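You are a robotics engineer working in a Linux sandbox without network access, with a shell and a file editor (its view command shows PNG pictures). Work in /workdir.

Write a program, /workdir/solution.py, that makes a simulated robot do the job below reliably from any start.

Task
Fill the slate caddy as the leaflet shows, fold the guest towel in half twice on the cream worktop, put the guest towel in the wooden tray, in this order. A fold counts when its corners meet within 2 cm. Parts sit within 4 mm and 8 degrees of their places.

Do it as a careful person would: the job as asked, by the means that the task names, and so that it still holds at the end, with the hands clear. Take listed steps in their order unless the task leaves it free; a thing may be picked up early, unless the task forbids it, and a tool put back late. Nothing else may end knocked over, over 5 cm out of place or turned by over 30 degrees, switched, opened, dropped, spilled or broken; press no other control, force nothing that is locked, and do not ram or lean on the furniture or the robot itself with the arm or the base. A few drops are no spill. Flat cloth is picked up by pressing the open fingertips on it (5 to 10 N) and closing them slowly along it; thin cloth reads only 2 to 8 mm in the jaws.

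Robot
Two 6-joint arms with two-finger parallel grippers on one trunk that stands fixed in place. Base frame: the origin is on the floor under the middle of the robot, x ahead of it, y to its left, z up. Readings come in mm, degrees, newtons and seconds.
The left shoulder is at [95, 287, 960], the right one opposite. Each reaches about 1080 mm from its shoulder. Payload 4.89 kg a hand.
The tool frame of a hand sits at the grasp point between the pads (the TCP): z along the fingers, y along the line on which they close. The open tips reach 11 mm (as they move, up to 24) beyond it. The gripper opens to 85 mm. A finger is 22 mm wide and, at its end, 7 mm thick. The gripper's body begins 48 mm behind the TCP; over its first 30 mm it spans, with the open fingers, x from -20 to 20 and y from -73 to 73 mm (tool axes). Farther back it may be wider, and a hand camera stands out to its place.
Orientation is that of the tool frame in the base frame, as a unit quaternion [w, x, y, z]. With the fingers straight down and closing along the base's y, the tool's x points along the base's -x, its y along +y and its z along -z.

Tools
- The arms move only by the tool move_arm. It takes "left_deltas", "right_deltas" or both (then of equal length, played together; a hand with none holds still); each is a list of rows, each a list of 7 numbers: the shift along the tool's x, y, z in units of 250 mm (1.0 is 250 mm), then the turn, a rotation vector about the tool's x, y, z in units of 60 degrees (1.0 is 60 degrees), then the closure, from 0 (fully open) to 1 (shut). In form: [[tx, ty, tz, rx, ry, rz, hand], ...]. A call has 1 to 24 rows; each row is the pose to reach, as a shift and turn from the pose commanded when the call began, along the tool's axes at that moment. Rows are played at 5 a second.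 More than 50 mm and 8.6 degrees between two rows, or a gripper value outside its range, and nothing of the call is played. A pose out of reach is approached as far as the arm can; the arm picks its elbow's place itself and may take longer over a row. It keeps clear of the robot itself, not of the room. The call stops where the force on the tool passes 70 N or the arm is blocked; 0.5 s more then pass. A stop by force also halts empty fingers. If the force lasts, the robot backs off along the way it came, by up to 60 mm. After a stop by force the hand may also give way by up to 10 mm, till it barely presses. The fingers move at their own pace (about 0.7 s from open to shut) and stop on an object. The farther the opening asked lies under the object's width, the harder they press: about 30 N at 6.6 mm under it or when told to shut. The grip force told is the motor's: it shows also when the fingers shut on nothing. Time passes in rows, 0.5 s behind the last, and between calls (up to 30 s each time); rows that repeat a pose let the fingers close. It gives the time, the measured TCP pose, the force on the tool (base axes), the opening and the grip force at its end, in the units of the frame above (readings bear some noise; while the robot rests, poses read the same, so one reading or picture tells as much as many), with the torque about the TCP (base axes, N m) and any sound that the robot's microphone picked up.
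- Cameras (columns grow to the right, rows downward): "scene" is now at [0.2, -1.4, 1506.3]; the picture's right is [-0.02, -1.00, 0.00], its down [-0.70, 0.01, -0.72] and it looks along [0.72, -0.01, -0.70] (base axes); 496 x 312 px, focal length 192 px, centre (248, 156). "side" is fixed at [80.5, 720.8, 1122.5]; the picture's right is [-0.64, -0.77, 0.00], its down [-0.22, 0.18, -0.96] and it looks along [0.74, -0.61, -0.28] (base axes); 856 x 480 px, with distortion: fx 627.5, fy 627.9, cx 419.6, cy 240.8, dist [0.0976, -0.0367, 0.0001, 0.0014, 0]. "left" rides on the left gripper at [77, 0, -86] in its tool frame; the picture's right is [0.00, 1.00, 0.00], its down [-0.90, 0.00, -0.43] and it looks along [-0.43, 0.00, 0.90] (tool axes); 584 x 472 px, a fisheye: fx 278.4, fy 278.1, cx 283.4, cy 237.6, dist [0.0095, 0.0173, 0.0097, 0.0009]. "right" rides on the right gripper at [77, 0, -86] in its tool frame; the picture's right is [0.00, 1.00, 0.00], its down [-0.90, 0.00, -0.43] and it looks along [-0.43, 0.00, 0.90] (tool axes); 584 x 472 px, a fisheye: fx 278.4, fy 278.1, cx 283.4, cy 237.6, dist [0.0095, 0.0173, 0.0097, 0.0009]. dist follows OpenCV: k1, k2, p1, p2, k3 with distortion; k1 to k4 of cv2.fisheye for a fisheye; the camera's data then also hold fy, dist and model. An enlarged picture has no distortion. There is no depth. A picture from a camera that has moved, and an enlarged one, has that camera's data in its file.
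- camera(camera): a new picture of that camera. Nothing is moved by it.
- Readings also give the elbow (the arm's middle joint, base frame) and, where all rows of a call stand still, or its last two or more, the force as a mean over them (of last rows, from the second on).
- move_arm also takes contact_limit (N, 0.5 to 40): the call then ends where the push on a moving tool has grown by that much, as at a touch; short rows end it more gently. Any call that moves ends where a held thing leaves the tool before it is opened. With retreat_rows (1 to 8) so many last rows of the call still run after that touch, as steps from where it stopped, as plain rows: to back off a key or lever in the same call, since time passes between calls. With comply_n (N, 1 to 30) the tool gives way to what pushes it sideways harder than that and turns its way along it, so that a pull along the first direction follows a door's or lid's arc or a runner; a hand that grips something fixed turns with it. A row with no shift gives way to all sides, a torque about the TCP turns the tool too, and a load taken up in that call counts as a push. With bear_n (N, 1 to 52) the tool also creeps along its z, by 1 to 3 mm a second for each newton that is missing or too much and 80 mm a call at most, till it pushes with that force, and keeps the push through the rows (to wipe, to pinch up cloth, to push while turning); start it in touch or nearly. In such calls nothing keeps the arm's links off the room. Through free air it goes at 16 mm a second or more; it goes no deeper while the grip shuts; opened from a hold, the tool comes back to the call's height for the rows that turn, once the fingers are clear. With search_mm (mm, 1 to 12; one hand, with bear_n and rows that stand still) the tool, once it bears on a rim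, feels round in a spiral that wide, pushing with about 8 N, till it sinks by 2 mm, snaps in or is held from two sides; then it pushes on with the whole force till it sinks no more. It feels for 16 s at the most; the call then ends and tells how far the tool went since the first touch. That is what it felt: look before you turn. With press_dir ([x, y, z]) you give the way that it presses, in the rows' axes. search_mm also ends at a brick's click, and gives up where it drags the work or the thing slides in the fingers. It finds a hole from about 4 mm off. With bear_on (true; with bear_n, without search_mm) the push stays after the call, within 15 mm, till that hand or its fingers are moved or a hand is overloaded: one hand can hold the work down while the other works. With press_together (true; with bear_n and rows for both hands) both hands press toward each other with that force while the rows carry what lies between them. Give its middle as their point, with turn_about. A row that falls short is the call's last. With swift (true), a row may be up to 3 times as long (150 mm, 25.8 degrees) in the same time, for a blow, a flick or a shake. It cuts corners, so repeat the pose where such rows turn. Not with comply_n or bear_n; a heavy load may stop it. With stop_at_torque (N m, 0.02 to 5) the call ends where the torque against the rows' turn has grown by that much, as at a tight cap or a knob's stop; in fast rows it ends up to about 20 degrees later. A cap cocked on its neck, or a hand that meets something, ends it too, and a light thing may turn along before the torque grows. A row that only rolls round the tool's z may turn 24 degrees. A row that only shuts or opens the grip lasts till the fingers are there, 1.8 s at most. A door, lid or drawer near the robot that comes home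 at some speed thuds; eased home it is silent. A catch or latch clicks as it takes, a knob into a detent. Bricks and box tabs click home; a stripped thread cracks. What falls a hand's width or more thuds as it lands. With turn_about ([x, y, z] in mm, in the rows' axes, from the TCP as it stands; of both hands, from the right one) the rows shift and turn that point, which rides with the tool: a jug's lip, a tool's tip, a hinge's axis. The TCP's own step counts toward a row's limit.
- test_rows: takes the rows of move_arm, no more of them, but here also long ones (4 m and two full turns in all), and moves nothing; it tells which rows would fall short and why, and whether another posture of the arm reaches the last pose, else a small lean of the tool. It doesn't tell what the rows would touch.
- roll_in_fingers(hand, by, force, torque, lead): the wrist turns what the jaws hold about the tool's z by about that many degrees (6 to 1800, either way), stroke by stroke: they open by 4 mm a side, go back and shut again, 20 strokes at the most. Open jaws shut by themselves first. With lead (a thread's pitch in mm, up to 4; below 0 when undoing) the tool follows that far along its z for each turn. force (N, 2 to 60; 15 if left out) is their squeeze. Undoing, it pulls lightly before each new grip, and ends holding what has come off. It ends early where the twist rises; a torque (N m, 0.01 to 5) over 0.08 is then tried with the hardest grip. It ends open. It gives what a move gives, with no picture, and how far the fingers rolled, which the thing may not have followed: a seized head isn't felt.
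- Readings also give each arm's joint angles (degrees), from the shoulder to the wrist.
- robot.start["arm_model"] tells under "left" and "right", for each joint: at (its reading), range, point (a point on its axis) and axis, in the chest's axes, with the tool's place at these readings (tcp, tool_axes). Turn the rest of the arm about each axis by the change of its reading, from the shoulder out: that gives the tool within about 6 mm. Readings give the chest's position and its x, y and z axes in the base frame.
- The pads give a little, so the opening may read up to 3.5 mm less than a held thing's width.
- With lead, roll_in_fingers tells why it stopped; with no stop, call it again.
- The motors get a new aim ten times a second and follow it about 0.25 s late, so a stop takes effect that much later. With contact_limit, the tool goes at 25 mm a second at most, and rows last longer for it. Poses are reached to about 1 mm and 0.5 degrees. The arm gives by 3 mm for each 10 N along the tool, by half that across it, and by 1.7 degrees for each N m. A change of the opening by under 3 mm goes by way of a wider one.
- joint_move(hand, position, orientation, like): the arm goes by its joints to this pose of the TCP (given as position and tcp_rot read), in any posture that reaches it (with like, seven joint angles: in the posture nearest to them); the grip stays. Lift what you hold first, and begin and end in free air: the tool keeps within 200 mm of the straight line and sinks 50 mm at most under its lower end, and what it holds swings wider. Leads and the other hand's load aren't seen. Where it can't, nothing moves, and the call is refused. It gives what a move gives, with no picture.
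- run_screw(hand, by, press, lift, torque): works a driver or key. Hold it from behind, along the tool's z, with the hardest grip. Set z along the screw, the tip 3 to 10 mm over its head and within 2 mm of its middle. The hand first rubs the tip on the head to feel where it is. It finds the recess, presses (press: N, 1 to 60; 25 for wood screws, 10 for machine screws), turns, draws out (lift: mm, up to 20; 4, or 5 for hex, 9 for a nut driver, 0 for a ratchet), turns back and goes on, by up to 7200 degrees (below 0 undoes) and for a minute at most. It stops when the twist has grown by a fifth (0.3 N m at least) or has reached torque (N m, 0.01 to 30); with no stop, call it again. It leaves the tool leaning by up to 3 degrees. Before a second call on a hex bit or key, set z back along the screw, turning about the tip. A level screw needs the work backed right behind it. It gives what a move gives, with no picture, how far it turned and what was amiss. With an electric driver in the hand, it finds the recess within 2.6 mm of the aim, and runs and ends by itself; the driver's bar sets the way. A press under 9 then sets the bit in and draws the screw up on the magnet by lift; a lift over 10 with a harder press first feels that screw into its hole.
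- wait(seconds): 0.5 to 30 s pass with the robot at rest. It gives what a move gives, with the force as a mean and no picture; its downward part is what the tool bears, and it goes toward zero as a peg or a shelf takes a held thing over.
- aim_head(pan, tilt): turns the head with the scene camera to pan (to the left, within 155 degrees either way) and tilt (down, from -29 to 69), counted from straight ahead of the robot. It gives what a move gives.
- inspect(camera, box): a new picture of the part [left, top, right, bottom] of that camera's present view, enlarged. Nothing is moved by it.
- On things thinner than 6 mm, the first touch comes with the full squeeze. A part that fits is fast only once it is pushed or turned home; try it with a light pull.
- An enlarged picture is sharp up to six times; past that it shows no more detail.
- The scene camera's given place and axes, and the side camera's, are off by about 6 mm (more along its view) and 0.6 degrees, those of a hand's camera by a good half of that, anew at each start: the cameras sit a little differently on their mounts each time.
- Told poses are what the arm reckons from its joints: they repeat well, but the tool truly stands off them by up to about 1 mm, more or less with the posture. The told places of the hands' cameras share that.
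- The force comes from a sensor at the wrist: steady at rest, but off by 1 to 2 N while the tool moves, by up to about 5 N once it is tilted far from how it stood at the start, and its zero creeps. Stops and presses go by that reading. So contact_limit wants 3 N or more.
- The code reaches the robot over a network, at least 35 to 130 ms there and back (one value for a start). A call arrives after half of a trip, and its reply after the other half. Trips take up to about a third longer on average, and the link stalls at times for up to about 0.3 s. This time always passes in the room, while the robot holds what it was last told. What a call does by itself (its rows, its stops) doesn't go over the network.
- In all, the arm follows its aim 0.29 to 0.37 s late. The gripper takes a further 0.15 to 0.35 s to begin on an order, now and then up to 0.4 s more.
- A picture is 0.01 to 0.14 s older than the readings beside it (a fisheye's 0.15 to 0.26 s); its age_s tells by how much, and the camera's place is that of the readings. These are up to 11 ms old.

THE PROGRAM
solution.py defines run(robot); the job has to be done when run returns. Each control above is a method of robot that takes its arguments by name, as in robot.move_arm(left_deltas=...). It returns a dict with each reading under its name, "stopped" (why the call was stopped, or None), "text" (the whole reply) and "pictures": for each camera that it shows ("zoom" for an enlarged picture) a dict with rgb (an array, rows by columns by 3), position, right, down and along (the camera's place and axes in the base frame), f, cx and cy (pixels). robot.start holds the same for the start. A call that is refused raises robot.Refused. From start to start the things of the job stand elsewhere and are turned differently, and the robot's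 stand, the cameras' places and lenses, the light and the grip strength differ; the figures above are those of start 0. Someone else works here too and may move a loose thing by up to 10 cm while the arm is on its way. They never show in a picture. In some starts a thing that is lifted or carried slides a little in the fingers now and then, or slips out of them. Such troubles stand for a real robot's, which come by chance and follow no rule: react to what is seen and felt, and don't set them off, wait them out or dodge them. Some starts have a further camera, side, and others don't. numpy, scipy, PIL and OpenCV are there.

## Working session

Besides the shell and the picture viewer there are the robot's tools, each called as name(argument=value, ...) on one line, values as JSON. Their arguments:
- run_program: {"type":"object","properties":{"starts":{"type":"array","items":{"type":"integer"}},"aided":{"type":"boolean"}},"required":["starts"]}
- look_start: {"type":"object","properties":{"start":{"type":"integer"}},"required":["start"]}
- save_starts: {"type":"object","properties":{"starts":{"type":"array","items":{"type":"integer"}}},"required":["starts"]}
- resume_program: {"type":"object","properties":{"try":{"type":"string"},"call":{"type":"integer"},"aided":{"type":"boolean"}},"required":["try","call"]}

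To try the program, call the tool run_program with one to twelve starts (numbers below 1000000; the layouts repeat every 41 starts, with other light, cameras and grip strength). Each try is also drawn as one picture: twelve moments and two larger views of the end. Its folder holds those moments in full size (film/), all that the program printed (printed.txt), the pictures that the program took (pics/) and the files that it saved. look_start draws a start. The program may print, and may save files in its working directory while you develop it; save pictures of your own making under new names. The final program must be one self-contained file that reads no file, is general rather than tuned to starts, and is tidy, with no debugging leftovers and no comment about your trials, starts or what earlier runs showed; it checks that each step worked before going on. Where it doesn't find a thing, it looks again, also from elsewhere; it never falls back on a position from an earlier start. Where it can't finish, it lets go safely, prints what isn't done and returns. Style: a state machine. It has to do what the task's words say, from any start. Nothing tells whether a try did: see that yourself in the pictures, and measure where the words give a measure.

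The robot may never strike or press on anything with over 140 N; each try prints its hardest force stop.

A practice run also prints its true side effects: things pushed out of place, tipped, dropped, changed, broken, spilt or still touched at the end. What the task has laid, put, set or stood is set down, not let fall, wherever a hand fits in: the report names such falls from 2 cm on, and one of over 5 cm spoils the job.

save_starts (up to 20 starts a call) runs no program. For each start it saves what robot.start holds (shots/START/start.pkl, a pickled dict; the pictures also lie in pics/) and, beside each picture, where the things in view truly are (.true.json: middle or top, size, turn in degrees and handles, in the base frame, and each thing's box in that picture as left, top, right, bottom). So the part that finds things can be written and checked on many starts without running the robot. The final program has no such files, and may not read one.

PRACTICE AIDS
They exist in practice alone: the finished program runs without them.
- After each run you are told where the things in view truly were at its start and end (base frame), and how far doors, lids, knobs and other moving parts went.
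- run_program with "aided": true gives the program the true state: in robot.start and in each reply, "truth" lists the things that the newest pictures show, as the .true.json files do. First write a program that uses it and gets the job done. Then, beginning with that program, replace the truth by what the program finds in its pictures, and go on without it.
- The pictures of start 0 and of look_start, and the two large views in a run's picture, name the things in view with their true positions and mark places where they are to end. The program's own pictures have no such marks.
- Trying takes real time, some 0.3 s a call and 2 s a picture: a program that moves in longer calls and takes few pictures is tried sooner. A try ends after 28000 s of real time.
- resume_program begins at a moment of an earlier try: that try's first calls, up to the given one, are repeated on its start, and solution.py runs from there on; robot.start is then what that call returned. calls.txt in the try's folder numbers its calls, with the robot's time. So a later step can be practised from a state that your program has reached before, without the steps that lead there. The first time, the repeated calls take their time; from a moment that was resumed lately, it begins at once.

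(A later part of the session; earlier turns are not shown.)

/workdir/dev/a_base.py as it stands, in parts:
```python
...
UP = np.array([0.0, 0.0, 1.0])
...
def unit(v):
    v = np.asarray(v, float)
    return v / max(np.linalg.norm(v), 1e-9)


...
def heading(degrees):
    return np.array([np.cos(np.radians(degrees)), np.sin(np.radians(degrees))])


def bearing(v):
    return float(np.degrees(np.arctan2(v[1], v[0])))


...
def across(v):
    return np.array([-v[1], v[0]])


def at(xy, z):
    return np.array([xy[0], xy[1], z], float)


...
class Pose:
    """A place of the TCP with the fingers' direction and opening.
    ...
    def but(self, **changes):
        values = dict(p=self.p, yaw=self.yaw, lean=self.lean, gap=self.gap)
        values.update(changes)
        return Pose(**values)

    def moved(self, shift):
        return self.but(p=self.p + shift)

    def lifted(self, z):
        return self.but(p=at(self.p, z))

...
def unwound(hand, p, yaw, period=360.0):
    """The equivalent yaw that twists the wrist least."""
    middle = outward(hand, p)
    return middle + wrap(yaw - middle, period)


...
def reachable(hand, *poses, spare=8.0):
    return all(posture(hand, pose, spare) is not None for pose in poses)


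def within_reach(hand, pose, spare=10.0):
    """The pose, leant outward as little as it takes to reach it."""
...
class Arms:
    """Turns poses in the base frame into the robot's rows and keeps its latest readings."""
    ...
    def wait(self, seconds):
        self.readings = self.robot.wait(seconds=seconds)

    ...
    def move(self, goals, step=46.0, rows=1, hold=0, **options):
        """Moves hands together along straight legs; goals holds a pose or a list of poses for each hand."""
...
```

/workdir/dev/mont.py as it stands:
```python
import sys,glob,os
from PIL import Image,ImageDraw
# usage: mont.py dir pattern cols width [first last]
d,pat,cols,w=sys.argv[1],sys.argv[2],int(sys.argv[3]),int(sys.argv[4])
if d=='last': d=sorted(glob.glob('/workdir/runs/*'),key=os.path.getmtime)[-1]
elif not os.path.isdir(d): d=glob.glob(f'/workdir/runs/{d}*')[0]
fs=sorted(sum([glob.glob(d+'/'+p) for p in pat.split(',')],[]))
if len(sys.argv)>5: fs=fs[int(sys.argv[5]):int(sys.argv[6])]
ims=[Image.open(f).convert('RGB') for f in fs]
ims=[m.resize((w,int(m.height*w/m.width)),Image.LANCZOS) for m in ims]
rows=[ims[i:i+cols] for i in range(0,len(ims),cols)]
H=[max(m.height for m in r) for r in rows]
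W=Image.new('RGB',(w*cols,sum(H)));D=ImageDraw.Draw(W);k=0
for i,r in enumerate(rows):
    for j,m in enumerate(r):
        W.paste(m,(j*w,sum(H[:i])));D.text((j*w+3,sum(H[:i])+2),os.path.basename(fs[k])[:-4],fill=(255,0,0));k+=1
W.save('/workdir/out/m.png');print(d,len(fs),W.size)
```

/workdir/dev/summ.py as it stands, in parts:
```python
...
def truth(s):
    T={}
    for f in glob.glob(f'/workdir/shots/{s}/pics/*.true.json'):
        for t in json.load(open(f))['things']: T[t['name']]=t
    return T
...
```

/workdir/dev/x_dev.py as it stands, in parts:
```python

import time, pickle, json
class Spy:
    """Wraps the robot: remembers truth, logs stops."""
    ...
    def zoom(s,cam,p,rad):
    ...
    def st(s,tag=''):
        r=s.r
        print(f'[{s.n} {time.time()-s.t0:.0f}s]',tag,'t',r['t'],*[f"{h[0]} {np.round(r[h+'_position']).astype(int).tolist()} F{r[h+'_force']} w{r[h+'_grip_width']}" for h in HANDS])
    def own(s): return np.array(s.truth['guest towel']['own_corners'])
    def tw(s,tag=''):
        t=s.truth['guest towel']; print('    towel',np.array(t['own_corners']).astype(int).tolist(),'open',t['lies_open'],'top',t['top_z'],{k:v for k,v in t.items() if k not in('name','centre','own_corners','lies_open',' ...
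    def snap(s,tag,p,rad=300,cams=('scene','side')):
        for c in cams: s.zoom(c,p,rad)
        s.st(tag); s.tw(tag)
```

run_program(starts=[4,9,10], aided=true)

```text
start 4: the program ran to its end; ended at 81 s after 47 calls; force stops 0; side effects: hk towel is still touched; picture: runs/007_start4/film.png
truly, at the start (base frame, mm): slate caddy middle [760.0, 241.0, 753.0], turned -99.0 degrees; mini shampoo middle [743.0, 537.0, 780.0], turned 57.0 degrees; mini conditioner middle [727.0, 596.0, 780.0], turned -145.0 degrees; mini lotion middle [920.0, 449.0, 780.0], turned -66.0 degrees; mini shower gel middle [785.0, 404.0, 780.0], turned -120.0 degrees; guest soap middle [699.0, 376.0, 770.0], turned -136.0 degrees; dental kit middle [857.0, 388.0, 782.0], turned -133.0 degrees; guest towel middle [797.0, 33.0, 761.0], its own corners [[800.0, 125.0, 743.0], [758.0, -7.0, 743.0], [785.0, -109.0, 763.0], [862.0, 99.0, 744.0]], 27% lying open; cream worktop top [955.0, 0.0, 740.0], turned -90.0 degrees; towel tray top [770.0, -335.0, 746.0], turned -90.0 degrees; wooden tray middle [770.0, -335.0, 751.0], turned -90.0 degrees
truly, at the end (base frame, mm): slate caddy middle [760.0, 241.0, 753.0], turned -99.0 degrees; mini shampoo middle [743.0, 537.0, 780.0], turned 57.0 degrees; mini conditioner middle [727.0, 596.0, 780.0], turned -145.0 degrees; mini lotion middle [920.0, 449.0, 780.0], turned -66.0 degrees; mini shower gel middle [785.0, 404.0, 780.0], turned -120.0 degrees; guest soap middle [699.0, 376.0, 770.0], turned -136.0 degrees; dental kit middle [857.0, 388.0, 782.0], turned -133.0 degrees; guest towel middle [646.0, -30.0, 746.0], its own corners [[502.0, 42.0, 780.0], [782.0, 102.0, 743.0], [774.0, -169.0, 743.0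], [513.0, -154.0, 754.0]], 75% lying open; cream worktop top [955.0, 0.0, 740.0], turned -90.0 degrees; towel tray top [770.0, -335.0, 746.0], turned -90.0 degrees; wooden tray middle [770.0, -335.0, 751.0], turned -90.0 degrees
X,Y 605.0 -55.0 []
[5 24s] pinch t 15.9 l [500, 450, 1100] F[-0.6, -0.1, 0.6] w85.2 r [788, -95, 767] F[1.5, 0.0, 5.8] w6.0
[6 26s] up t 16.8 l [500, 450, 1100] F[0.1, 0.0, -0.1] w85.2 r [786, -95, 793] F[0.5, -0.4, -0.3] w5.6
[12 46s] hang t 24.0 l [504, 144, 900] F[-1.2, -1.0, 5.6] w85.2 r [677, -52, 1327] F[0.4, 0.2, -0.6] w3.6
    towel [[717, -78, 838], [615, -85, 1113], [676, -50, 1309], [687, 17, 931]] open 0.1 top 1331.0 
True
    towel [[734, -79, 838], [623, -99, 1114], [676, -50, 1308], [673, 5, 931]] open 0.1 top 1331.0 
[17 79s] airgrasp t 40.9 l [729, -76, 852] F[-1.1, -0.7, 6.0] w3.6 r [677, -52, 1327] F[-0.4, 0.8, -1.0] w3.6
    towel [[725, -74, 844], [619, -102, 1116], [676, -51, 1308], [668, -8, 930]] open 0.09 top 1331.0 
[23 103s] stretched 428 3.2 t 49.6 l [644, 159, 1020] F[0.6, -3.1, -0.3] w3.6 r [646, -268, 1019] F[-0.4, 3.4, -0.7] w3.6
[25 105s] ears t 49.6 l [644, 159, 1020] F[0.6, -3.1, -0.3] w3.6 r [646, -268, 1019] F[-0.4, 3.4, -0.7] w3.6
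    towel [[644, 149, 1022], [622, -78, 900], [641, -267, 1001], [724, 64, 999]] open 0.24 top 1037.0 
[29 117s] ears down t 53.7 l [834, 153, 800] F[0.2, -1.6, -0.4] w3.6 r [834, -263, 798] F[0.0, 1.0, 0.0] w3.6
    towel [[835, 143, 803], [743, -71, 743], [830, -262, 779], [921, 64, 765]] open 0.3 top 813.0 
[33 129s] released t 58.1 l [834, 153, 800] F[-0.2, 0.5, 1.0] w3.6 r [785, -183, 937] F[0.0, -0.5, -0.6] w50.1
    towel [[835, 143, 803], [732, -55, 743], [850, -244, 780], [921, 81, 782]] open 0.33 top 813.0 
[36 148s] pinch t 66.0 l [831, 160, 779] F[0.2, 1.9, -5.1] w3.6 r [906, 77, 797] F[-0.6, -0.5, 4.4] w2.9
[37 152s] up t 66.9 l [831, 159, 781] F[0.8, 0.3, 0.0] w3.6 r [906, 78, 823] F[0.2, -0.1, -0.4] w2.9
    towel [[832, 149, 784], [732, -44, 743], [848, -241, 773], [923, 85, 795]] open 0.34 top 806.0 
[40 174s] stretched 220 4.3 t 74.3 l [697, 36, 1170] F[-0.1, -4.2, -0.1] w3.6 r [683, -159, 1188] F[0.6, 4.5, 0.0] w2.9
[42 175s] hanging flat t 74.3 l [697, 36, 1170] F[-0.1, -4.2, -0.1] w3.6 r [683, -159, 1188] F[0.6, 4.5, 0.0] w2.9
    towel [[696, 27, 1172], [683, 110, 806], [636, -158, 793], [691, -157, 1155]] open 0.1 top 1184.0 
[47 194s] down t 81.2 l [502, 52, 778] F[-0.9, -9.3, -0.3] w3.6 r [506, -158, 789] F[2.0, 10.2, -0.1] w3.6
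    towel [[502, 42, 780], [783, 102, 743], [774, -169, 743], [513, -154, 754]] open 0.75 top 791.0

start 9: the program ran to its end; ended at 73 s after 47 calls; force stops 0; side effects: hk towel is still touched; picture: runs/007_start9/film.png
truly, at the start (base frame, mm): slate caddy middle [778.0, 229.0, 753.0], turned 88.0 degrees; mini shampoo middle [940.0, 436.0, 780.0], turned 70.0 degrees; mini conditioner middle [693.0, 522.0, 780.0], turned -79.0 degrees; mini lotion middle [776.0, 335.0, 780.0], turned -47.0 degrees; mini shower gel middle [834.0, 493.0, 780.0], turned 15.0 degrees; guest soap middle [670.0, 443.0, 770.0], turned -32.0 degrees; dental kit middle [681.0, 317.0, 782.0], turned 142.0 degrees; guest towel middle [789.0, -63.0, 761.0], its own corners [[842.0, 8.0, 743.0], [734.0, -73.0, 743.0], [695.0, -152.0, 749.0], [874.0, -42.0, 744.0]], 26% lying open; cream worktop top [955.0, 0.0, 740.0], turned -90.0 degrees; towel tray top [770.0, -335.0, 746.0], turned -90.0 degrees; wooden tray middle [770.0, -335.0, 751.0], turned -90.0 degrees
truly, at the end (base frame, mm): slate caddy middle [778.0, 229.0, 753.0], turned 88.0 degrees; mini shampoo middle [940.0, 436.0, 780.0], turned 70.0 degrees; mini conditioner middle [693.0, 522.0, 780.0], turned -79.0 degrees; mini lotion middle [776.0, 335.0, 780.0], turned -47.0 degrees; mini shower gel middle [834.0, 493.0, 780.0], turned 15.0 degrees; guest soap middle [670.0, 443.0, 770.0], turned -32.0 degrees; dental kit middle [681.0, 317.0, 782.0], turned 142.0 degrees; guest towel middle [686.0, -27.0, 751.0], its own corners [[508.0, 31.0, 786.0], [886.0, 11.0, 758.0], [897.0, -126.0, 743.0], [493.0, -158.0, 752.0]], 73% lying open; cream worktop top [955.0, 0.0, 740.0], turned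 -90.0 degrees; towel tray top [781.0, -288.0, 746.0], turned -83.0 degrees; wooden tray middle [781.0, -288.0, 751.0], turned -83.0 degrees
X,Y 605.0 -55.0 []
[5 17s] pinch t 10.9 l [500, 450, 1100] F[-0.2, 1.1, -0.1] w85.0 r [706, -143, 768] F[0.6, -1.8, 6.4] w3.5
[6 19s] up t 11.8 l [500, 450, 1100] F[0.5, 0.1, -0.1] w85.0 r [706, -142, 795] F[0.0, -0.3, -0.6] w3.5
[12 38s] hang t 17.6 l [506, 146, 899] F[1.8, 2.8, -1.4] w85.0 r [675, -54, 1326] F[-0.4, -0.6, -0.5] w2.8
    towel [[756, -67, 839], [765, -10, 1112], [666, -52, 1299], [666, 13, 926]] open 0.12 top 1322.0 
True
    towel [[758, -61, 839], [763, -14, 1109], [666, -52, 1298], [652, -4, 925]] open 0.12 top 1322.0 
[17 70s] airgrasp t 33.3 l [756, -56, 851] F[1.9, 3.2, -1.9] w3.5 r [675, -54, 1326] F[-0.2, -0.4, -0.7] w2.8
    towel [[757, -56, 840], [758, -10, 1106], [666, -52, 1298], [638, -25, 925]] open 0.12 top 1322.0 
[25 100s] stretched 460 3.3 t 44.7 l [646, 175, 1019] F[0.4, -3.0, -0.8] w3.8 r [645, -283, 1017] F[-0.2, 3.6, -0.2] w3.1
[27 103s] ears t 44.7 l [646, 175, 1019] F[0.4, -3.0, -0.8] w3.8 r [645, -283, 1017] F[-0.2, 3.6, -0.2] w3.1
    towel [[647, 167, 1015], [642, -118, 853], [631, -282, 992], [664, 54, 827]] open 0.2 top 1037.0 
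[31 115s] ears down t 48.7 l [836, 171, 800] F[0.3, -1.6, -0.3] w3.8 r [834, -277, 797] F[-0.4, 1.7, 0.0] w3.1
    towel [[836, 163, 795], [710, -124, 743], [820, -277, 771], [680, 50, 743]] open 0.5 top 817.0 
[35 130s] released t 54.1 l [836, 172, 799] F[0.6, 0.6, -0.4] w3.5 r [784, -198, 936] F[0.3, -0.5, 0.0] w50.0
    towel [[837, 163, 795], [711, -111, 743], [857, -246, 749], [674, 67, 743]] open 0.55 top 817.0 
[38 147s] pinch t 62.2 l [836, 171, 799] F[0.2, 0.7, -0.7] w3.5 r [689, 68, 767] F[0.4, -2.2, 6.2] w3.5
[39 149s] up t 63.1 l [836, 171, 799] F[0.3, 1.0, -0.6] w3.5 r [689, 68, 792] F[0.2, -0.2, -0.2] w3.5
    towel [[837, 163, 795], [709, -110, 743], [857, -246, 749], [670, 67, 772]] open 0.54 top 817.0 
[40 157s] stretched 200 14.6 t 65.9 l [684, 38, 1190] F[2.3, -14.2, -0.8] w3.8 r [686, -154, 1186] F[-1.9, 15.1, -0.4] w3.5
[42 159s] hanging flat t 65.9 l [684, 38, 1190] F[2.3, -14.2, -0.8] w3.8 r [686, -154, 1186] F[-1.9, 15.1, -0.4] w3.5
    towel [[685, 30, 1186], [708, 75, 842], [696, -137, 779], [671, -160, 1153]] open 0.13 top 1207.0 
[47 179s] down t 73.1 l [507, 39, 789] F[1.9, -9.7, -0.3] w3.8 r [505, -150, 787] F[-0.7, 10.7, -0.4] w3.1
    towel [[508, 31, 786], [886, 11, 758], [897, -126, 743], [493, -158, 752]] open 0.73 top 807.0

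start 10: the program ran to its end; ended at 89 s after 58 calls; force stops 0; side effects: hk towel is still touched; picture: runs/007_start10/film.png
truly, at the start (base frame, mm): slate caddy middle [826.0, 204.0, 753.0], turned 103.0 degrees; mini shampoo middle [727.0, 418.0, 780.0], turned 136.0 degrees; mini conditioner middle [902.0, 509.0, 780.0], turned -134.0 degrees; mini lotion middle [759.0, 562.0, 780.0], turned 3.0 degrees; mini shower gel middle [714.0, 361.0, 780.0], turned 135.0 degrees; guest soap middle [843.0, 438.0, 770.0], turned -29.0 degrees; dental kit middle [822.0, 572.0, 782.0], turned -11.0 degrees; guest towel middle [794.0, -16.0, 761.0], its own corners [[830.0, 69.0, 743.0], [746.0, -40.0, 743.0], [725.0, -128.0, 750.0], [876.0, 27.0, 744.0]], 26% lying open; cream worktop top [955.0, 0.0, 740.0], turned -90.0 degrees; towel tray top [770.0, -335.0, 746.0], turned -90.0 degrees
truly, at the end (base frame, mm): slate caddy middle [826.0, 205.0, 753.0], turned 103.0 degrees; mini shampoo middle [727.0, 418.0, 780.0], turned 136.0 degrees; mini conditioner middle [902.0, 509.0, 780.0], turned -134.0 degrees; mini lotion middle [759.0, 562.0, 780.0], turned 3.0 degrees; mini shower gel middle [714.0, 361.0, 780.0], turned 135.0 degrees; guest soap middle [843.0, 438.0, 770.0], turned -29.0 degrees; dental kit middle [822.0, 572.0, 782.0], turned -11.0 degrees; guest towel middle [705.0, 140.0, 766.0], its own corners [[506.0, 109.0, 773.0], [776.0, 167.0, 770.0], [764.0, 109.0, 743.0], [639.0, 155.0, 743.0]], 33% lying open; cream worktop top [955.0, 0.0, 740.0], turned -90.0 degrees; towel tray top [770.0, -335.0, 746.0], turned -90.0 degrees; wooden tray middle [770.0, -335.0, 751.0], turned -90.0 degrees
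X,Y 605.0 -55.0 []
[5 17s] pinch t 11.0 l [499, 450, 1100] F[1.3, 0.7, -1.1] w85.1 r [733, -116, 768] F[0.6, -0.7, 7.7] w3.6
[6 20s] up t 12.0 l [499, 450, 1100] F[0.9, 0.7, -1.4] w85.1 r [732, -116, 794] F[-0.4, -0.4, -0.2] w3.1
[12 38s] hang t 18.2 l [504, 145, 900] F[0.6, -0.8, -2.3] w85.1 r [676, -53, 1326] F[0.1, -0.2, -1.0] w2.8
    towel [[730, -94, 838], [606, -42, 1109], [665, -52, 1302], [680, -10, 923]] open 0.11 top 1324.0 
True
    towel [[725, -105, 839], [603, -54, 1112], [665, -52, 1303], [666, -26, 923]] open 0.11 top 1324.0 
[17 65s] airgrasp t 31.3 l [720, -102, 853] F[0.3, -1.0, -1.5] w2.5 r [676, -53, 1326] F[0.2, 0.2, -1.1] w2.8
    towel [[741, -116, 841], [606, -48, 1110], [665, -52, 1303], [671, -25, 923]] open 0.11 top 1324.0 
[23 91s] stretched 428 2.5 t 40.2 l [644, 159, 1019] F[0.6, -2.4, -2.0] w2.5 r [645, -268, 1017] F[-0.2, 2.7, -0.1] w3.1
[25 93s] ears t 40.2 l [644, 159, 1019] F[0.6, -2.4, -2.0] w2.5 r [645, -268, 1017] F[-0.2, 2.7, -0.1] w3.1
    towel [[645, 157, 991], [720, -139, 832], [630, -268, 996], [727, 86, 901]] open 0.23 top 1054.0 
[29 105s] ears down t 44.2 l [833, 152, 800] F[0.3, -1.0, -1.3] w2.5 r [834, -262, 796] F[-0.2, 0.8, 0.0] w2.8
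    towel [[834, 151, 771], [788, -132, 743], [819, -262, 775], [850, 113, 748]] open 0.35 top 834.0 
[33 117s] released t 48.8 l [834, 153, 799] F[1.0, -0.2, -0.5] w2.5 r [785, -182, 937] F[0.1, 0.0, -0.2] w50.1
    towel [[834, 151, 771], [791, -126, 743], [812, -166, 780], [849, 123, 746]] open 0.37 top 834.0 
[36 148s] pinch t 60.7 l [839, 163, 796] F[10.2, 7.4, -3.6] w2.5 r [826, 84, 866] F[-8.5, -8.1, 3.1] w0.0
[37 151s] up t 61.7 l [839, 161, 800] F[10.0, 3.9, 5.4] w2.5 r [824, 85, 889] F[-8.9, -2.9, -6.8] w0.0
    towel [[838, 157, 773], [791, -124, 743], [812, -156, 777], [848, 131, 748]] open 0.38 top 833.0 
[51 195s] stretched 330 0.1 t 81.9 l [702, 138, 1193] F[0.6, -0.5, -1.1] w2.5 r [690, -218, 1191] F[-0.2, -0.2, -0.2] w0.0
[53 196s] hanging flat t 81.9 l [702, 138, 1193] F[0.6, -0.5, -1.1] w2.5 r [690, -218, 1191] F[-0.2, -0.2, -0.2] w0.0
    towel [[701, 135, 1165], [648, 192, 816], [688, 101, 743], [636, 170, 1021]] open 0.1 top 1217.0 
[58 213s] down t 89.0 l [506, 113, 801] F[0.6, 0.4, -0.9] w2.5 r [508, -217, 792] F[-0.4, -0.1, 0.0] w0.0
    towel [[506, 109, 773], [776, 167, 770], [764, 109, 743], [639, 155, 743]] open 0.33 top 824.0
```

```bash
cd /workdir; python3 dev/mont.py 007_start4 'pics/*zoom.png' 5 380
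```

```text
/workdir/runs/007_start4 13 (1900, 858)
```

View /workdir/out/m.png

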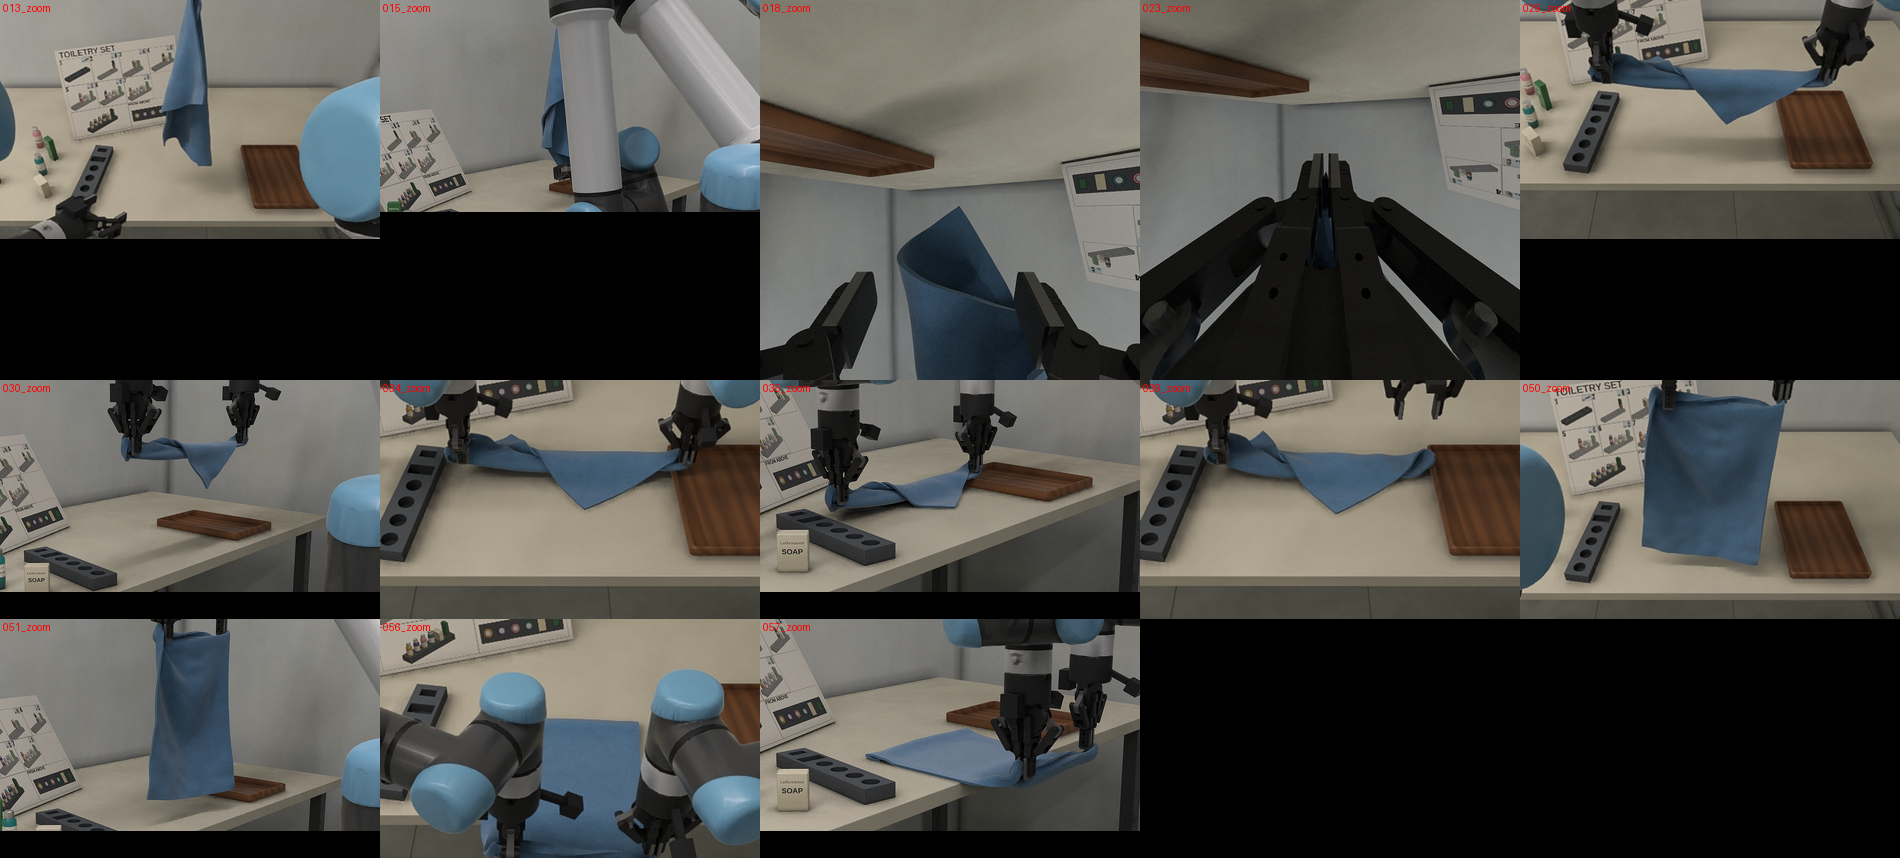

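```bash
cd /workdir; head -20 runs/007_start4/calls.txt | tr '\n' ';'; python3 dev/mont.py 007_start9 'pics/*zoom.png' 7 270; cp out/m.png out/m1.png; python3 dev/mont.py 007_start10 'pics/*zoom.png' 7 270; python3 -c "
from PIL import Image
a,b=Image.open('out/m1.png'),Image.open('out/m.png');W=Image.new('RGB',(a.width,a.height+b.height));W.paste(a,(0,0));W.paste(b,(0,a.height));W.save('out/m.png')"
```

```text
1 2.1 s move_arm;2 2.2 s camera;3 5.7 s move_arm;4 8.2 s move_arm;5 15.9 s move_arm;6 16.8 s move_arm;7 22.4 s move_arm;8 24.0 s wait;9 24.0 s camera;10 24.1 s inspect;11 24.1 s camera;12 24.2 s inspect;13 26.6 s move_arm;14 26.6 s camera;15 26.6 s inspect;16 28.2 s move_arm;17 40.9 s move_arm;18 40.9 s camera;19 41.0 s inspect;20 45.7 s move_arm;/workdir/runs/007_start9 13 (1890, 439)
/workdir/runs/007_start10 13 (1890, 439)
```

View /workdir/out/m.png

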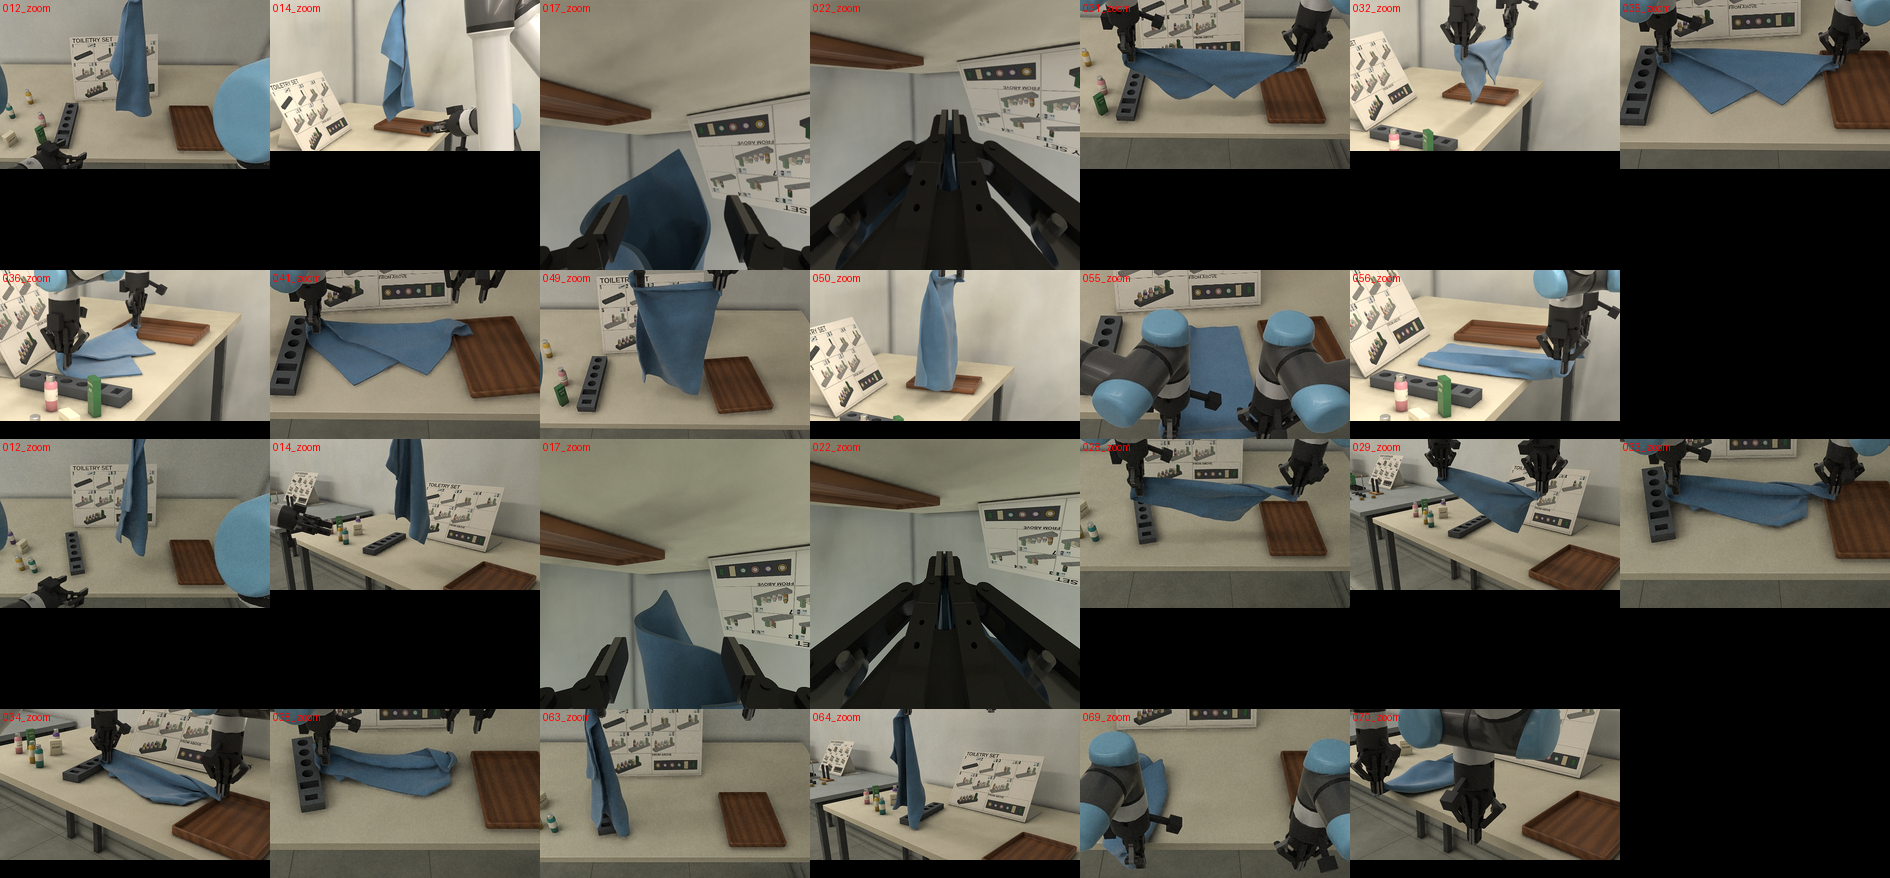

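```bash
cd /workdir
python3 - <<'E'
s=open('dev/x_dev.py').read()
s=s.replace("import time, pickle, json\n","import time, pickle, json, builtins\n_LOG=open('log.txt','a')\ndef print(*a,**k):\n    builtins.print(*a,file=_LOG,flush=True)\n")
open('dev/x_dev.py','w').write(s)
E
cat > dev/e4.py <<'E'
def pinch(A,S,hand,xy,closing,gap=40,press=7,z0=785,yaw=None):
    if yaw is None: yaw=unwound(hand,xy,bearing(closing)-90,180)
    top=within_reach(hand,Pose(at(xy,860),yaw,gap=gap))
    A.move({hand:[top,top.lifted(z0)]})
    A.move({hand:top.lifted(750)},contact_limit=4)
    A.move({hand:A.aim[hand].but(gap=0)},rows=5,hold=1,bear_n=press); S.st('pinch')
    A.move({hand:A.aim[hand].moved(UP*30)}); S.st('up')
def run(robot):
    S=Spy(robot); A=Arms(S)
    A.move({'left':Pose([500,450,1100]),'right':Pose([550,-350,1100])})
    S.camera(camera='scene')
    tray=S.truth['towel tray']['top']; X=tray[0]-165; Y=tray[1]+95+185
    C=S.own(); m=np.array(S.truth['guest towel']['centre'])
    d=unit((m-C[2])[:2])
    pinch(A,S,'right',C[2][:2]+d*14,across(d),gap=50,z0=800)
    H=within_reach('right',Pose([X+50,Y-50,1270],0,gap=0)); print(H.lean)
    V=Pose([X-130,Y+200,1090],-55,heading(-55)*65); print(reachable('left',V))
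    A.move({'right':[Pose([X+130,Y-30,1000],0,gap=0),H],'left':[A.aim['left'],V]})
    for i in range(8):
        S.test_rows(left_deltas=[[0,0,0,0,0,0,0]]); S.zoom('scene',[X+50,Y-50,1030],450) if i==0 else None
        A.wait(0.5); S.camera(camera='scene'); S.tw()
    for yaw in (0,60,120,-60,-120):
        A.move({'right':H.but(yaw=yaw)},rows=12); A.wait(1.5)
        S.snap(f'yaw {yaw}',[X+50,Y-50,1080],400,('scene',)); S.zoom('left',[X+50,Y-50,1060],220); S.camera(camera='right'); S.tw()
    C=S.own(); a=bearing(C[1]-C[2])
    yaw=unwound('right',H.p,-120+90-a)
    A.move({'right':H.but(yaw=yaw),'left':Pose([500,400,1100])},rows=12)
    T=Pose([X+230,Y-60,1215],yaw,gap=0)
    A.move({'right':within_reach('right',T.lifted(1270))},step=25); A.wait(1); S.snap('far',[X+200,Y-50,1000],400,('scene',))
    A.move({'right':[within_reach('right',T.moved([-30,0,0])),Pose([X-20,Y-60,930],yaw,gap=0),Pose([X-50,Y-60,860],yaw,gap=0)]},step=25)
    S.snap('laid',[X+100,Y-50,780],330)
E
cat dev/a_base.py dev/x_dev.py dev/e4.py > solution.py
```

```text
(no output)
```

run_program(starts=[3,9,13], aided=true)

```text
start 3: the program ran to its end; ended at 72 s after 71 calls; force stops 0; side effects: hk towel is still touched; picture: runs/008_start3/film.png
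truly, at the start (base frame, mm): slate caddy middle [844.0, 64.0, 753.0], turned -94.0 degrees; mini shampoo middle [722.0, 154.0, 780.0], turned 134.0 degrees; mini conditioner middle [760.0, 229.0, 780.0], turned 160.0 degrees; mini lotion middle [665.0, 252.0, 780.0], turned 143.0 degrees; mini shower gel middle [649.0, 387.0, 780.0], turned -124.0 degrees; guest soap middle [948.0, 362.0, 770.0], turned -130.0 degrees; dental kit middle [742.0, 360.0, 782.0], turned -39.0 degrees; guest towel middle [829.0, -149.0, 762.0], its own corners [[830.0, -58.0, 743.0], [794.0, -192.0, 743.0], [808.0, -278.0, 748.0], [888.0, -78.0, 744.0]], 26% lying open; cream worktop top [955.0, -100.0, 740.0], turned -90.0 degrees; towel tray top [770.0, -435.0, 746.0], turned -90.0 degrees; wooden tray middle [770.0, -435.0, 751.0], turned -90.0 degrees
truly, at the end (base frame, mm): slate caddy middle [844.0, 64.0, 753.0], turned -94.0 degrees; mini shampoo middle [722.0, 154.0, 780.0], turned 134.0 degrees; mini conditioner middle [760.0, 229.0, 780.0], turned 160.0 degrees; mini lotion middle [665.0, 252.0, 780.0], turned 143.0 degrees; mini shower gel middle [649.0, 387.0, 780.0], turned -124.0 degrees; guest soap middle [948.0, 362.0, 770.0], turned -130.0 degrees; dental kit middle [742.0, 360.0, 782.0], turned -39.0 degrees; guest towel middle [668.0, -239.0, 761.0], its own corners [[809.0, -237.0, 743.0], [611.0, -174.0, 743.0], [557.0, -196.0, 834.0], [810.0, -215.0, 743.0]], 29% lying open; cream worktop top [955.0, -100.0, 740.0], turned -90.0 degrees; towel tray top [770.0, -435.0, 746.0], turned -90.0 degrees; wooden tray middle [770.0, -435.0, 751.0], turned -90.0 degrees

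start 9: the program ran to its end; ended at 72 s after 72 calls; force stops 0; side effects: hk towel is still touched; picture: runs/008_start9/film.png
truly, at the start (base frame, mm): slate caddy middle [778.0, 229.0, 753.0], turned 88.0 degrees; mini shampoo middle [940.0, 436.0, 780.0], turned 70.0 degrees; mini conditioner middle [693.0, 522.0, 780.0], turned -79.0 degrees; mini lotion middle [776.0, 335.0, 780.0], turned -47.0 degrees; mini shower gel middle [834.0, 493.0, 780.0], turned 15.0 degrees; guest soap middle [670.0, 443.0, 770.0], turned -32.0 degrees; dental kit middle [681.0, 317.0, 782.0], turned 142.0 degrees; guest towel middle [789.0, -63.0, 761.0], its own corners [[842.0, 8.0, 743.0], [734.0, -73.0, 743.0], [695.0, -152.0, 749.0], [874.0, -42.0, 744.0]], 26% lying open; cream worktop top [955.0, 0.0, 740.0], turned -90.0 degrees; towel tray top [770.0, -335.0, 746.0], turned -90.0 degrees; wooden tray middle [770.0, -335.0, 751.0], turned -90.0 degrees
truly, at the end (base frame, mm): slate caddy middle [778.0, 229.0, 753.0], turned 88.0 degrees; mini shampoo middle [940.0, 436.0, 780.0], turned 70.0 degrees; mini conditioner middle [693.0, 522.0, 780.0], turned -79.0 degrees; mini lotion middle [776.0, 335.0, 780.0], turned -47.0 degrees; mini shower gel middle [834.0, 493.0, 780.0], turned 15.0 degrees; guest soap middle [670.0, 443.0, 770.0], turned -32.0 degrees; dental kit middle [681.0, 317.0, 782.0], turned 142.0 degrees; guest towel middle [673.0, -70.0, 759.0], its own corners [[878.0, -117.0, 745.0], [554.0, -57.0, 731.0], [555.0, -115.0, 832.0], [709.0, -48.0, 743.0]], 40% lying open; cream worktop top [955.0, 0.0, 740.0], turned -90.0 degrees; towel tray top [770.0, -335.0, 746.0], turned -90.0 degrees; wooden tray middle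 [770.0, -335.0, 751.0], turned -90.0 degrees

start 13: the program ran to its end; ended at 73 s after 72 calls; force stops 0; side effects: hk towel is still touched; picture: runs/008_start13/film.png
truly, at the start (base frame, mm): slate caddy middle [780.0, 352.0, 753.0], turned -94.0 degrees; mini shampoo middle [806.0, 435.0, 780.0], turned -40.0 degrees; mini conditioner middle [724.0, 449.0, 780.0], turned 7.0 degrees; mini lotion middle [728.0, 503.0, 780.0], turned 7.0 degrees; mini shower gel middle [880.0, 542.0, 780.0], turned 170.0 degrees; guest soap middle [804.0, 658.0, 770.0], turned -169.0 degrees; dental kit middle [847.0, 195.0, 782.0], turned 20.0 degrees; guest towel middle [815.0, 99.0, 761.0], its own corners [[824.0, 208.0, 743.0], [772.0, 65.0, 743.0], [773.0, -31.0, 743.0], [879.0, 164.0, 743.0]], 27% lying open; cream worktop top [955.0, 100.0, 740.0], turned -90.0 degrees; towel tray top [770.0, -235.0, 746.0], turned -90.0 degrees; wooden tray middle [770.0, -235.0, 751.0], turned -90.0 degrees
truly, at the end (base frame, mm): slate caddy middle [780.0, 352.0, 753.0], turned -94.0 degrees; mini shampoo middle [806.0, 435.0, 780.0], turned -40.0 degrees; mini conditioner middle [724.0, 449.0, 780.0], turned 7.0 degrees; mini lotion middle [728.0, 503.0, 780.0], turned 7.0 degrees; mini shower gel middle [880.0, 542.0, 780.0], turned 170.0 degrees; guest soap middle [804.0, 658.0, 770.0], turned -169.0 degrees; dental kit middle [847.0, 195.0, 782.0], turned 20.0 degrees; guest towel middle [712.0, 31.0, 760.0], its own corners [[876.0, 84.0, 743.0], [623.0, -57.0, 743.0], [546.0, -31.0, 835.0], [781.0, -24.0, 743.0]], 33% lying open; cream worktop top [955.0, 100.0, 740.0], turned -90.0 degrees; towel tray top [770.0, -235.0, 746.0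], turned -90.0 degrees; wooden tray middle [770.0, -235.0, 751.0], turned -90.0 degrees
```

```bash
cd /workdir; ls runs/008_start3; cut -c1-150 runs/008_start3/log.txt; python3 dev/mont.py 008_start3 'pics/*zoom.png,pics/0[1-9]*right.png' 6 310 1 30
```

```text
calls.txt
film
film.png
log.txt
pics
printed.txt
solution.py
[5 12s] pinch t 11.6 l [499, 450, 1100] F[0.1, -0.5, 0.1] w85.0 r [811, -264, 767] F[0.6, -0.5, 7.8] w3.1
[6 14s] up t 12.6 l [499, 450, 1100] F[-0.2, 0.5, 0.5] w85.0 r [811, -264, 793] F[-0.3, -0.4, 0.0] w2.7
[0. 0.]
True
    towel [[672, -260, 775], [613, -220, 1044], [640, -204, 1242], [665, -161, 862]] open 0.09 top 1265.0 
    towel [[677, -256, 775], [600, -190, 1047], [640, -204, 1242], [668, -166, 861]] open 0.1 top 1265.0 
    towel [[665, -252, 775], [607, -186, 1044], [640, -204, 1242], [679, -160, 861]] open 0.09 top 1265.0 
    towel [[677, -260, 775], [604, -203, 1046], [640, -204, 1242], [665, -162, 862]] open 0.09 top 1265.0 
    towel [[670, -257, 775], [605, -196, 1045], [640, -204, 1242], [671, -163, 861]] open 0.09 top 1265.0 
    towel [[669, -254, 775], [608, -190, 1044], [640, -204, 1242], [680, -158, 861]] open 0.09 top 1265.0 
    towel [[679, -259, 775], [603, -206, 1047], [640, -204, 1242], [664, -171, 861]] open 0.09 top 1265.0 
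    towel [[668, -256, 775], [607, -190, 1045], [640, -204, 1242], [676, -160, 861]] open 0.09 top 1265.0 
[36 50s] yaw 0 t 33.8 l [474, 45, 1090] F[0.6, 0.1, -1.6] w85.0 r [659, -204, 1267] F[0.0, 0.1, -0.6] w2.7
    towel [[670, -256, 775], [606, -193, 1045], [640, -204, 1242], [672, -161, 861]] open 0.09 top 1265.0 
    towel [[672, -257, 775], [605, -195, 1045], [640, -204, 1242], [671, -163, 861]] open 0.09 top 1265.0 
[42 63s] yaw 60 t 39.4 l [474, 45, 1090] F[0.3, -0.3, -2.0] w85.0 r [659, -204, 1268] F[-0.1, -0.4, -0.7] w2.7
    towel [[699, -228, 773], [615, -240, 1043], [650, -219, 1243], [631, -169, 860]] open 0.09 top 1265.0 
    towel [[699, -229, 773], [612, -238, 1043], [650, -219, 1243], [632, -168, 860]] open 0.09 top 1265.0 
[48 76s] yaw 120 t 45.1 l [474, 45, 1090] F[0.3, 0.0, -2.0] w85.0 r [659, -204, 1268] F[-0.2, -0.1, -0.7] w2.7
    towel [[700, -164, 772], [679, -264, 1045], [667, -219, 1243], [625, -221, 857]] open 0.09 top 1265.0 
    towel [[700, -158, 772], [684, -263, 1046], [667, -219, 1243], [628, -224, 857]] open 0.1 top 1265.0 
[54 96s] yaw -60 t 53.3 l [474, 45, 1090] F[0.5, -0.3, -1.6] w85.0 r [659, -204, 1268] F[-0.7, -0.1, -0.4] w2.7
    towel [[625, -251, 771], [619, -152, 1053], [650, -189, 1243], [684, -184, 856]] open 0.09 top 1265.0 
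    towel [[627, -252, 770], [620, -153, 1052], [650, -189, 1243], [686, -185, 856]] open 0.09 top 1265.0 
[60 109s] yaw -120 t 59.0 l [474, 45, 1090] F[0.2, 0.0, -1.5] w85.0 r [659, -204, 1268] F[0.2, 0.2, -0.5] w2.7
    towel [[600, -199, 771], [685, -144, 1053], [668, -188, 1244], [690, -217, 856]] open 0.09 top 1265.0 
    towel [[601, -199, 771], [686, -145, 1052], [668, -188, 1244], [691, -220, 856]] open 0.09 top 1265.0 
[67 125s] far t 66.7 l [500, 400, 1100] F[-0.1, -0.3, -0.2] w85.0 r [838, -214, 1266] F[-0.4, 2.1, -0.2] w2.7
    towel [[793, -253, 768], [833, -141, 1053], [848, -196, 1244], [878, -197, 854]] open 0.1 top 1263.0 
[71 138s] laid t 72.1 l [500, 400, 1100] F[0.0, -0.1, 0.2] w85.0 r [555, -214, 858] F[0.1, 0.1, -0.2] w2.7
    towel [[809, -237, 743], [611, -174, 743], [557, -196, 834], [810, -215, 743]] open 0.29 top 856.0 
/workdir/runs/008_start3 18 (1860, 930)
```

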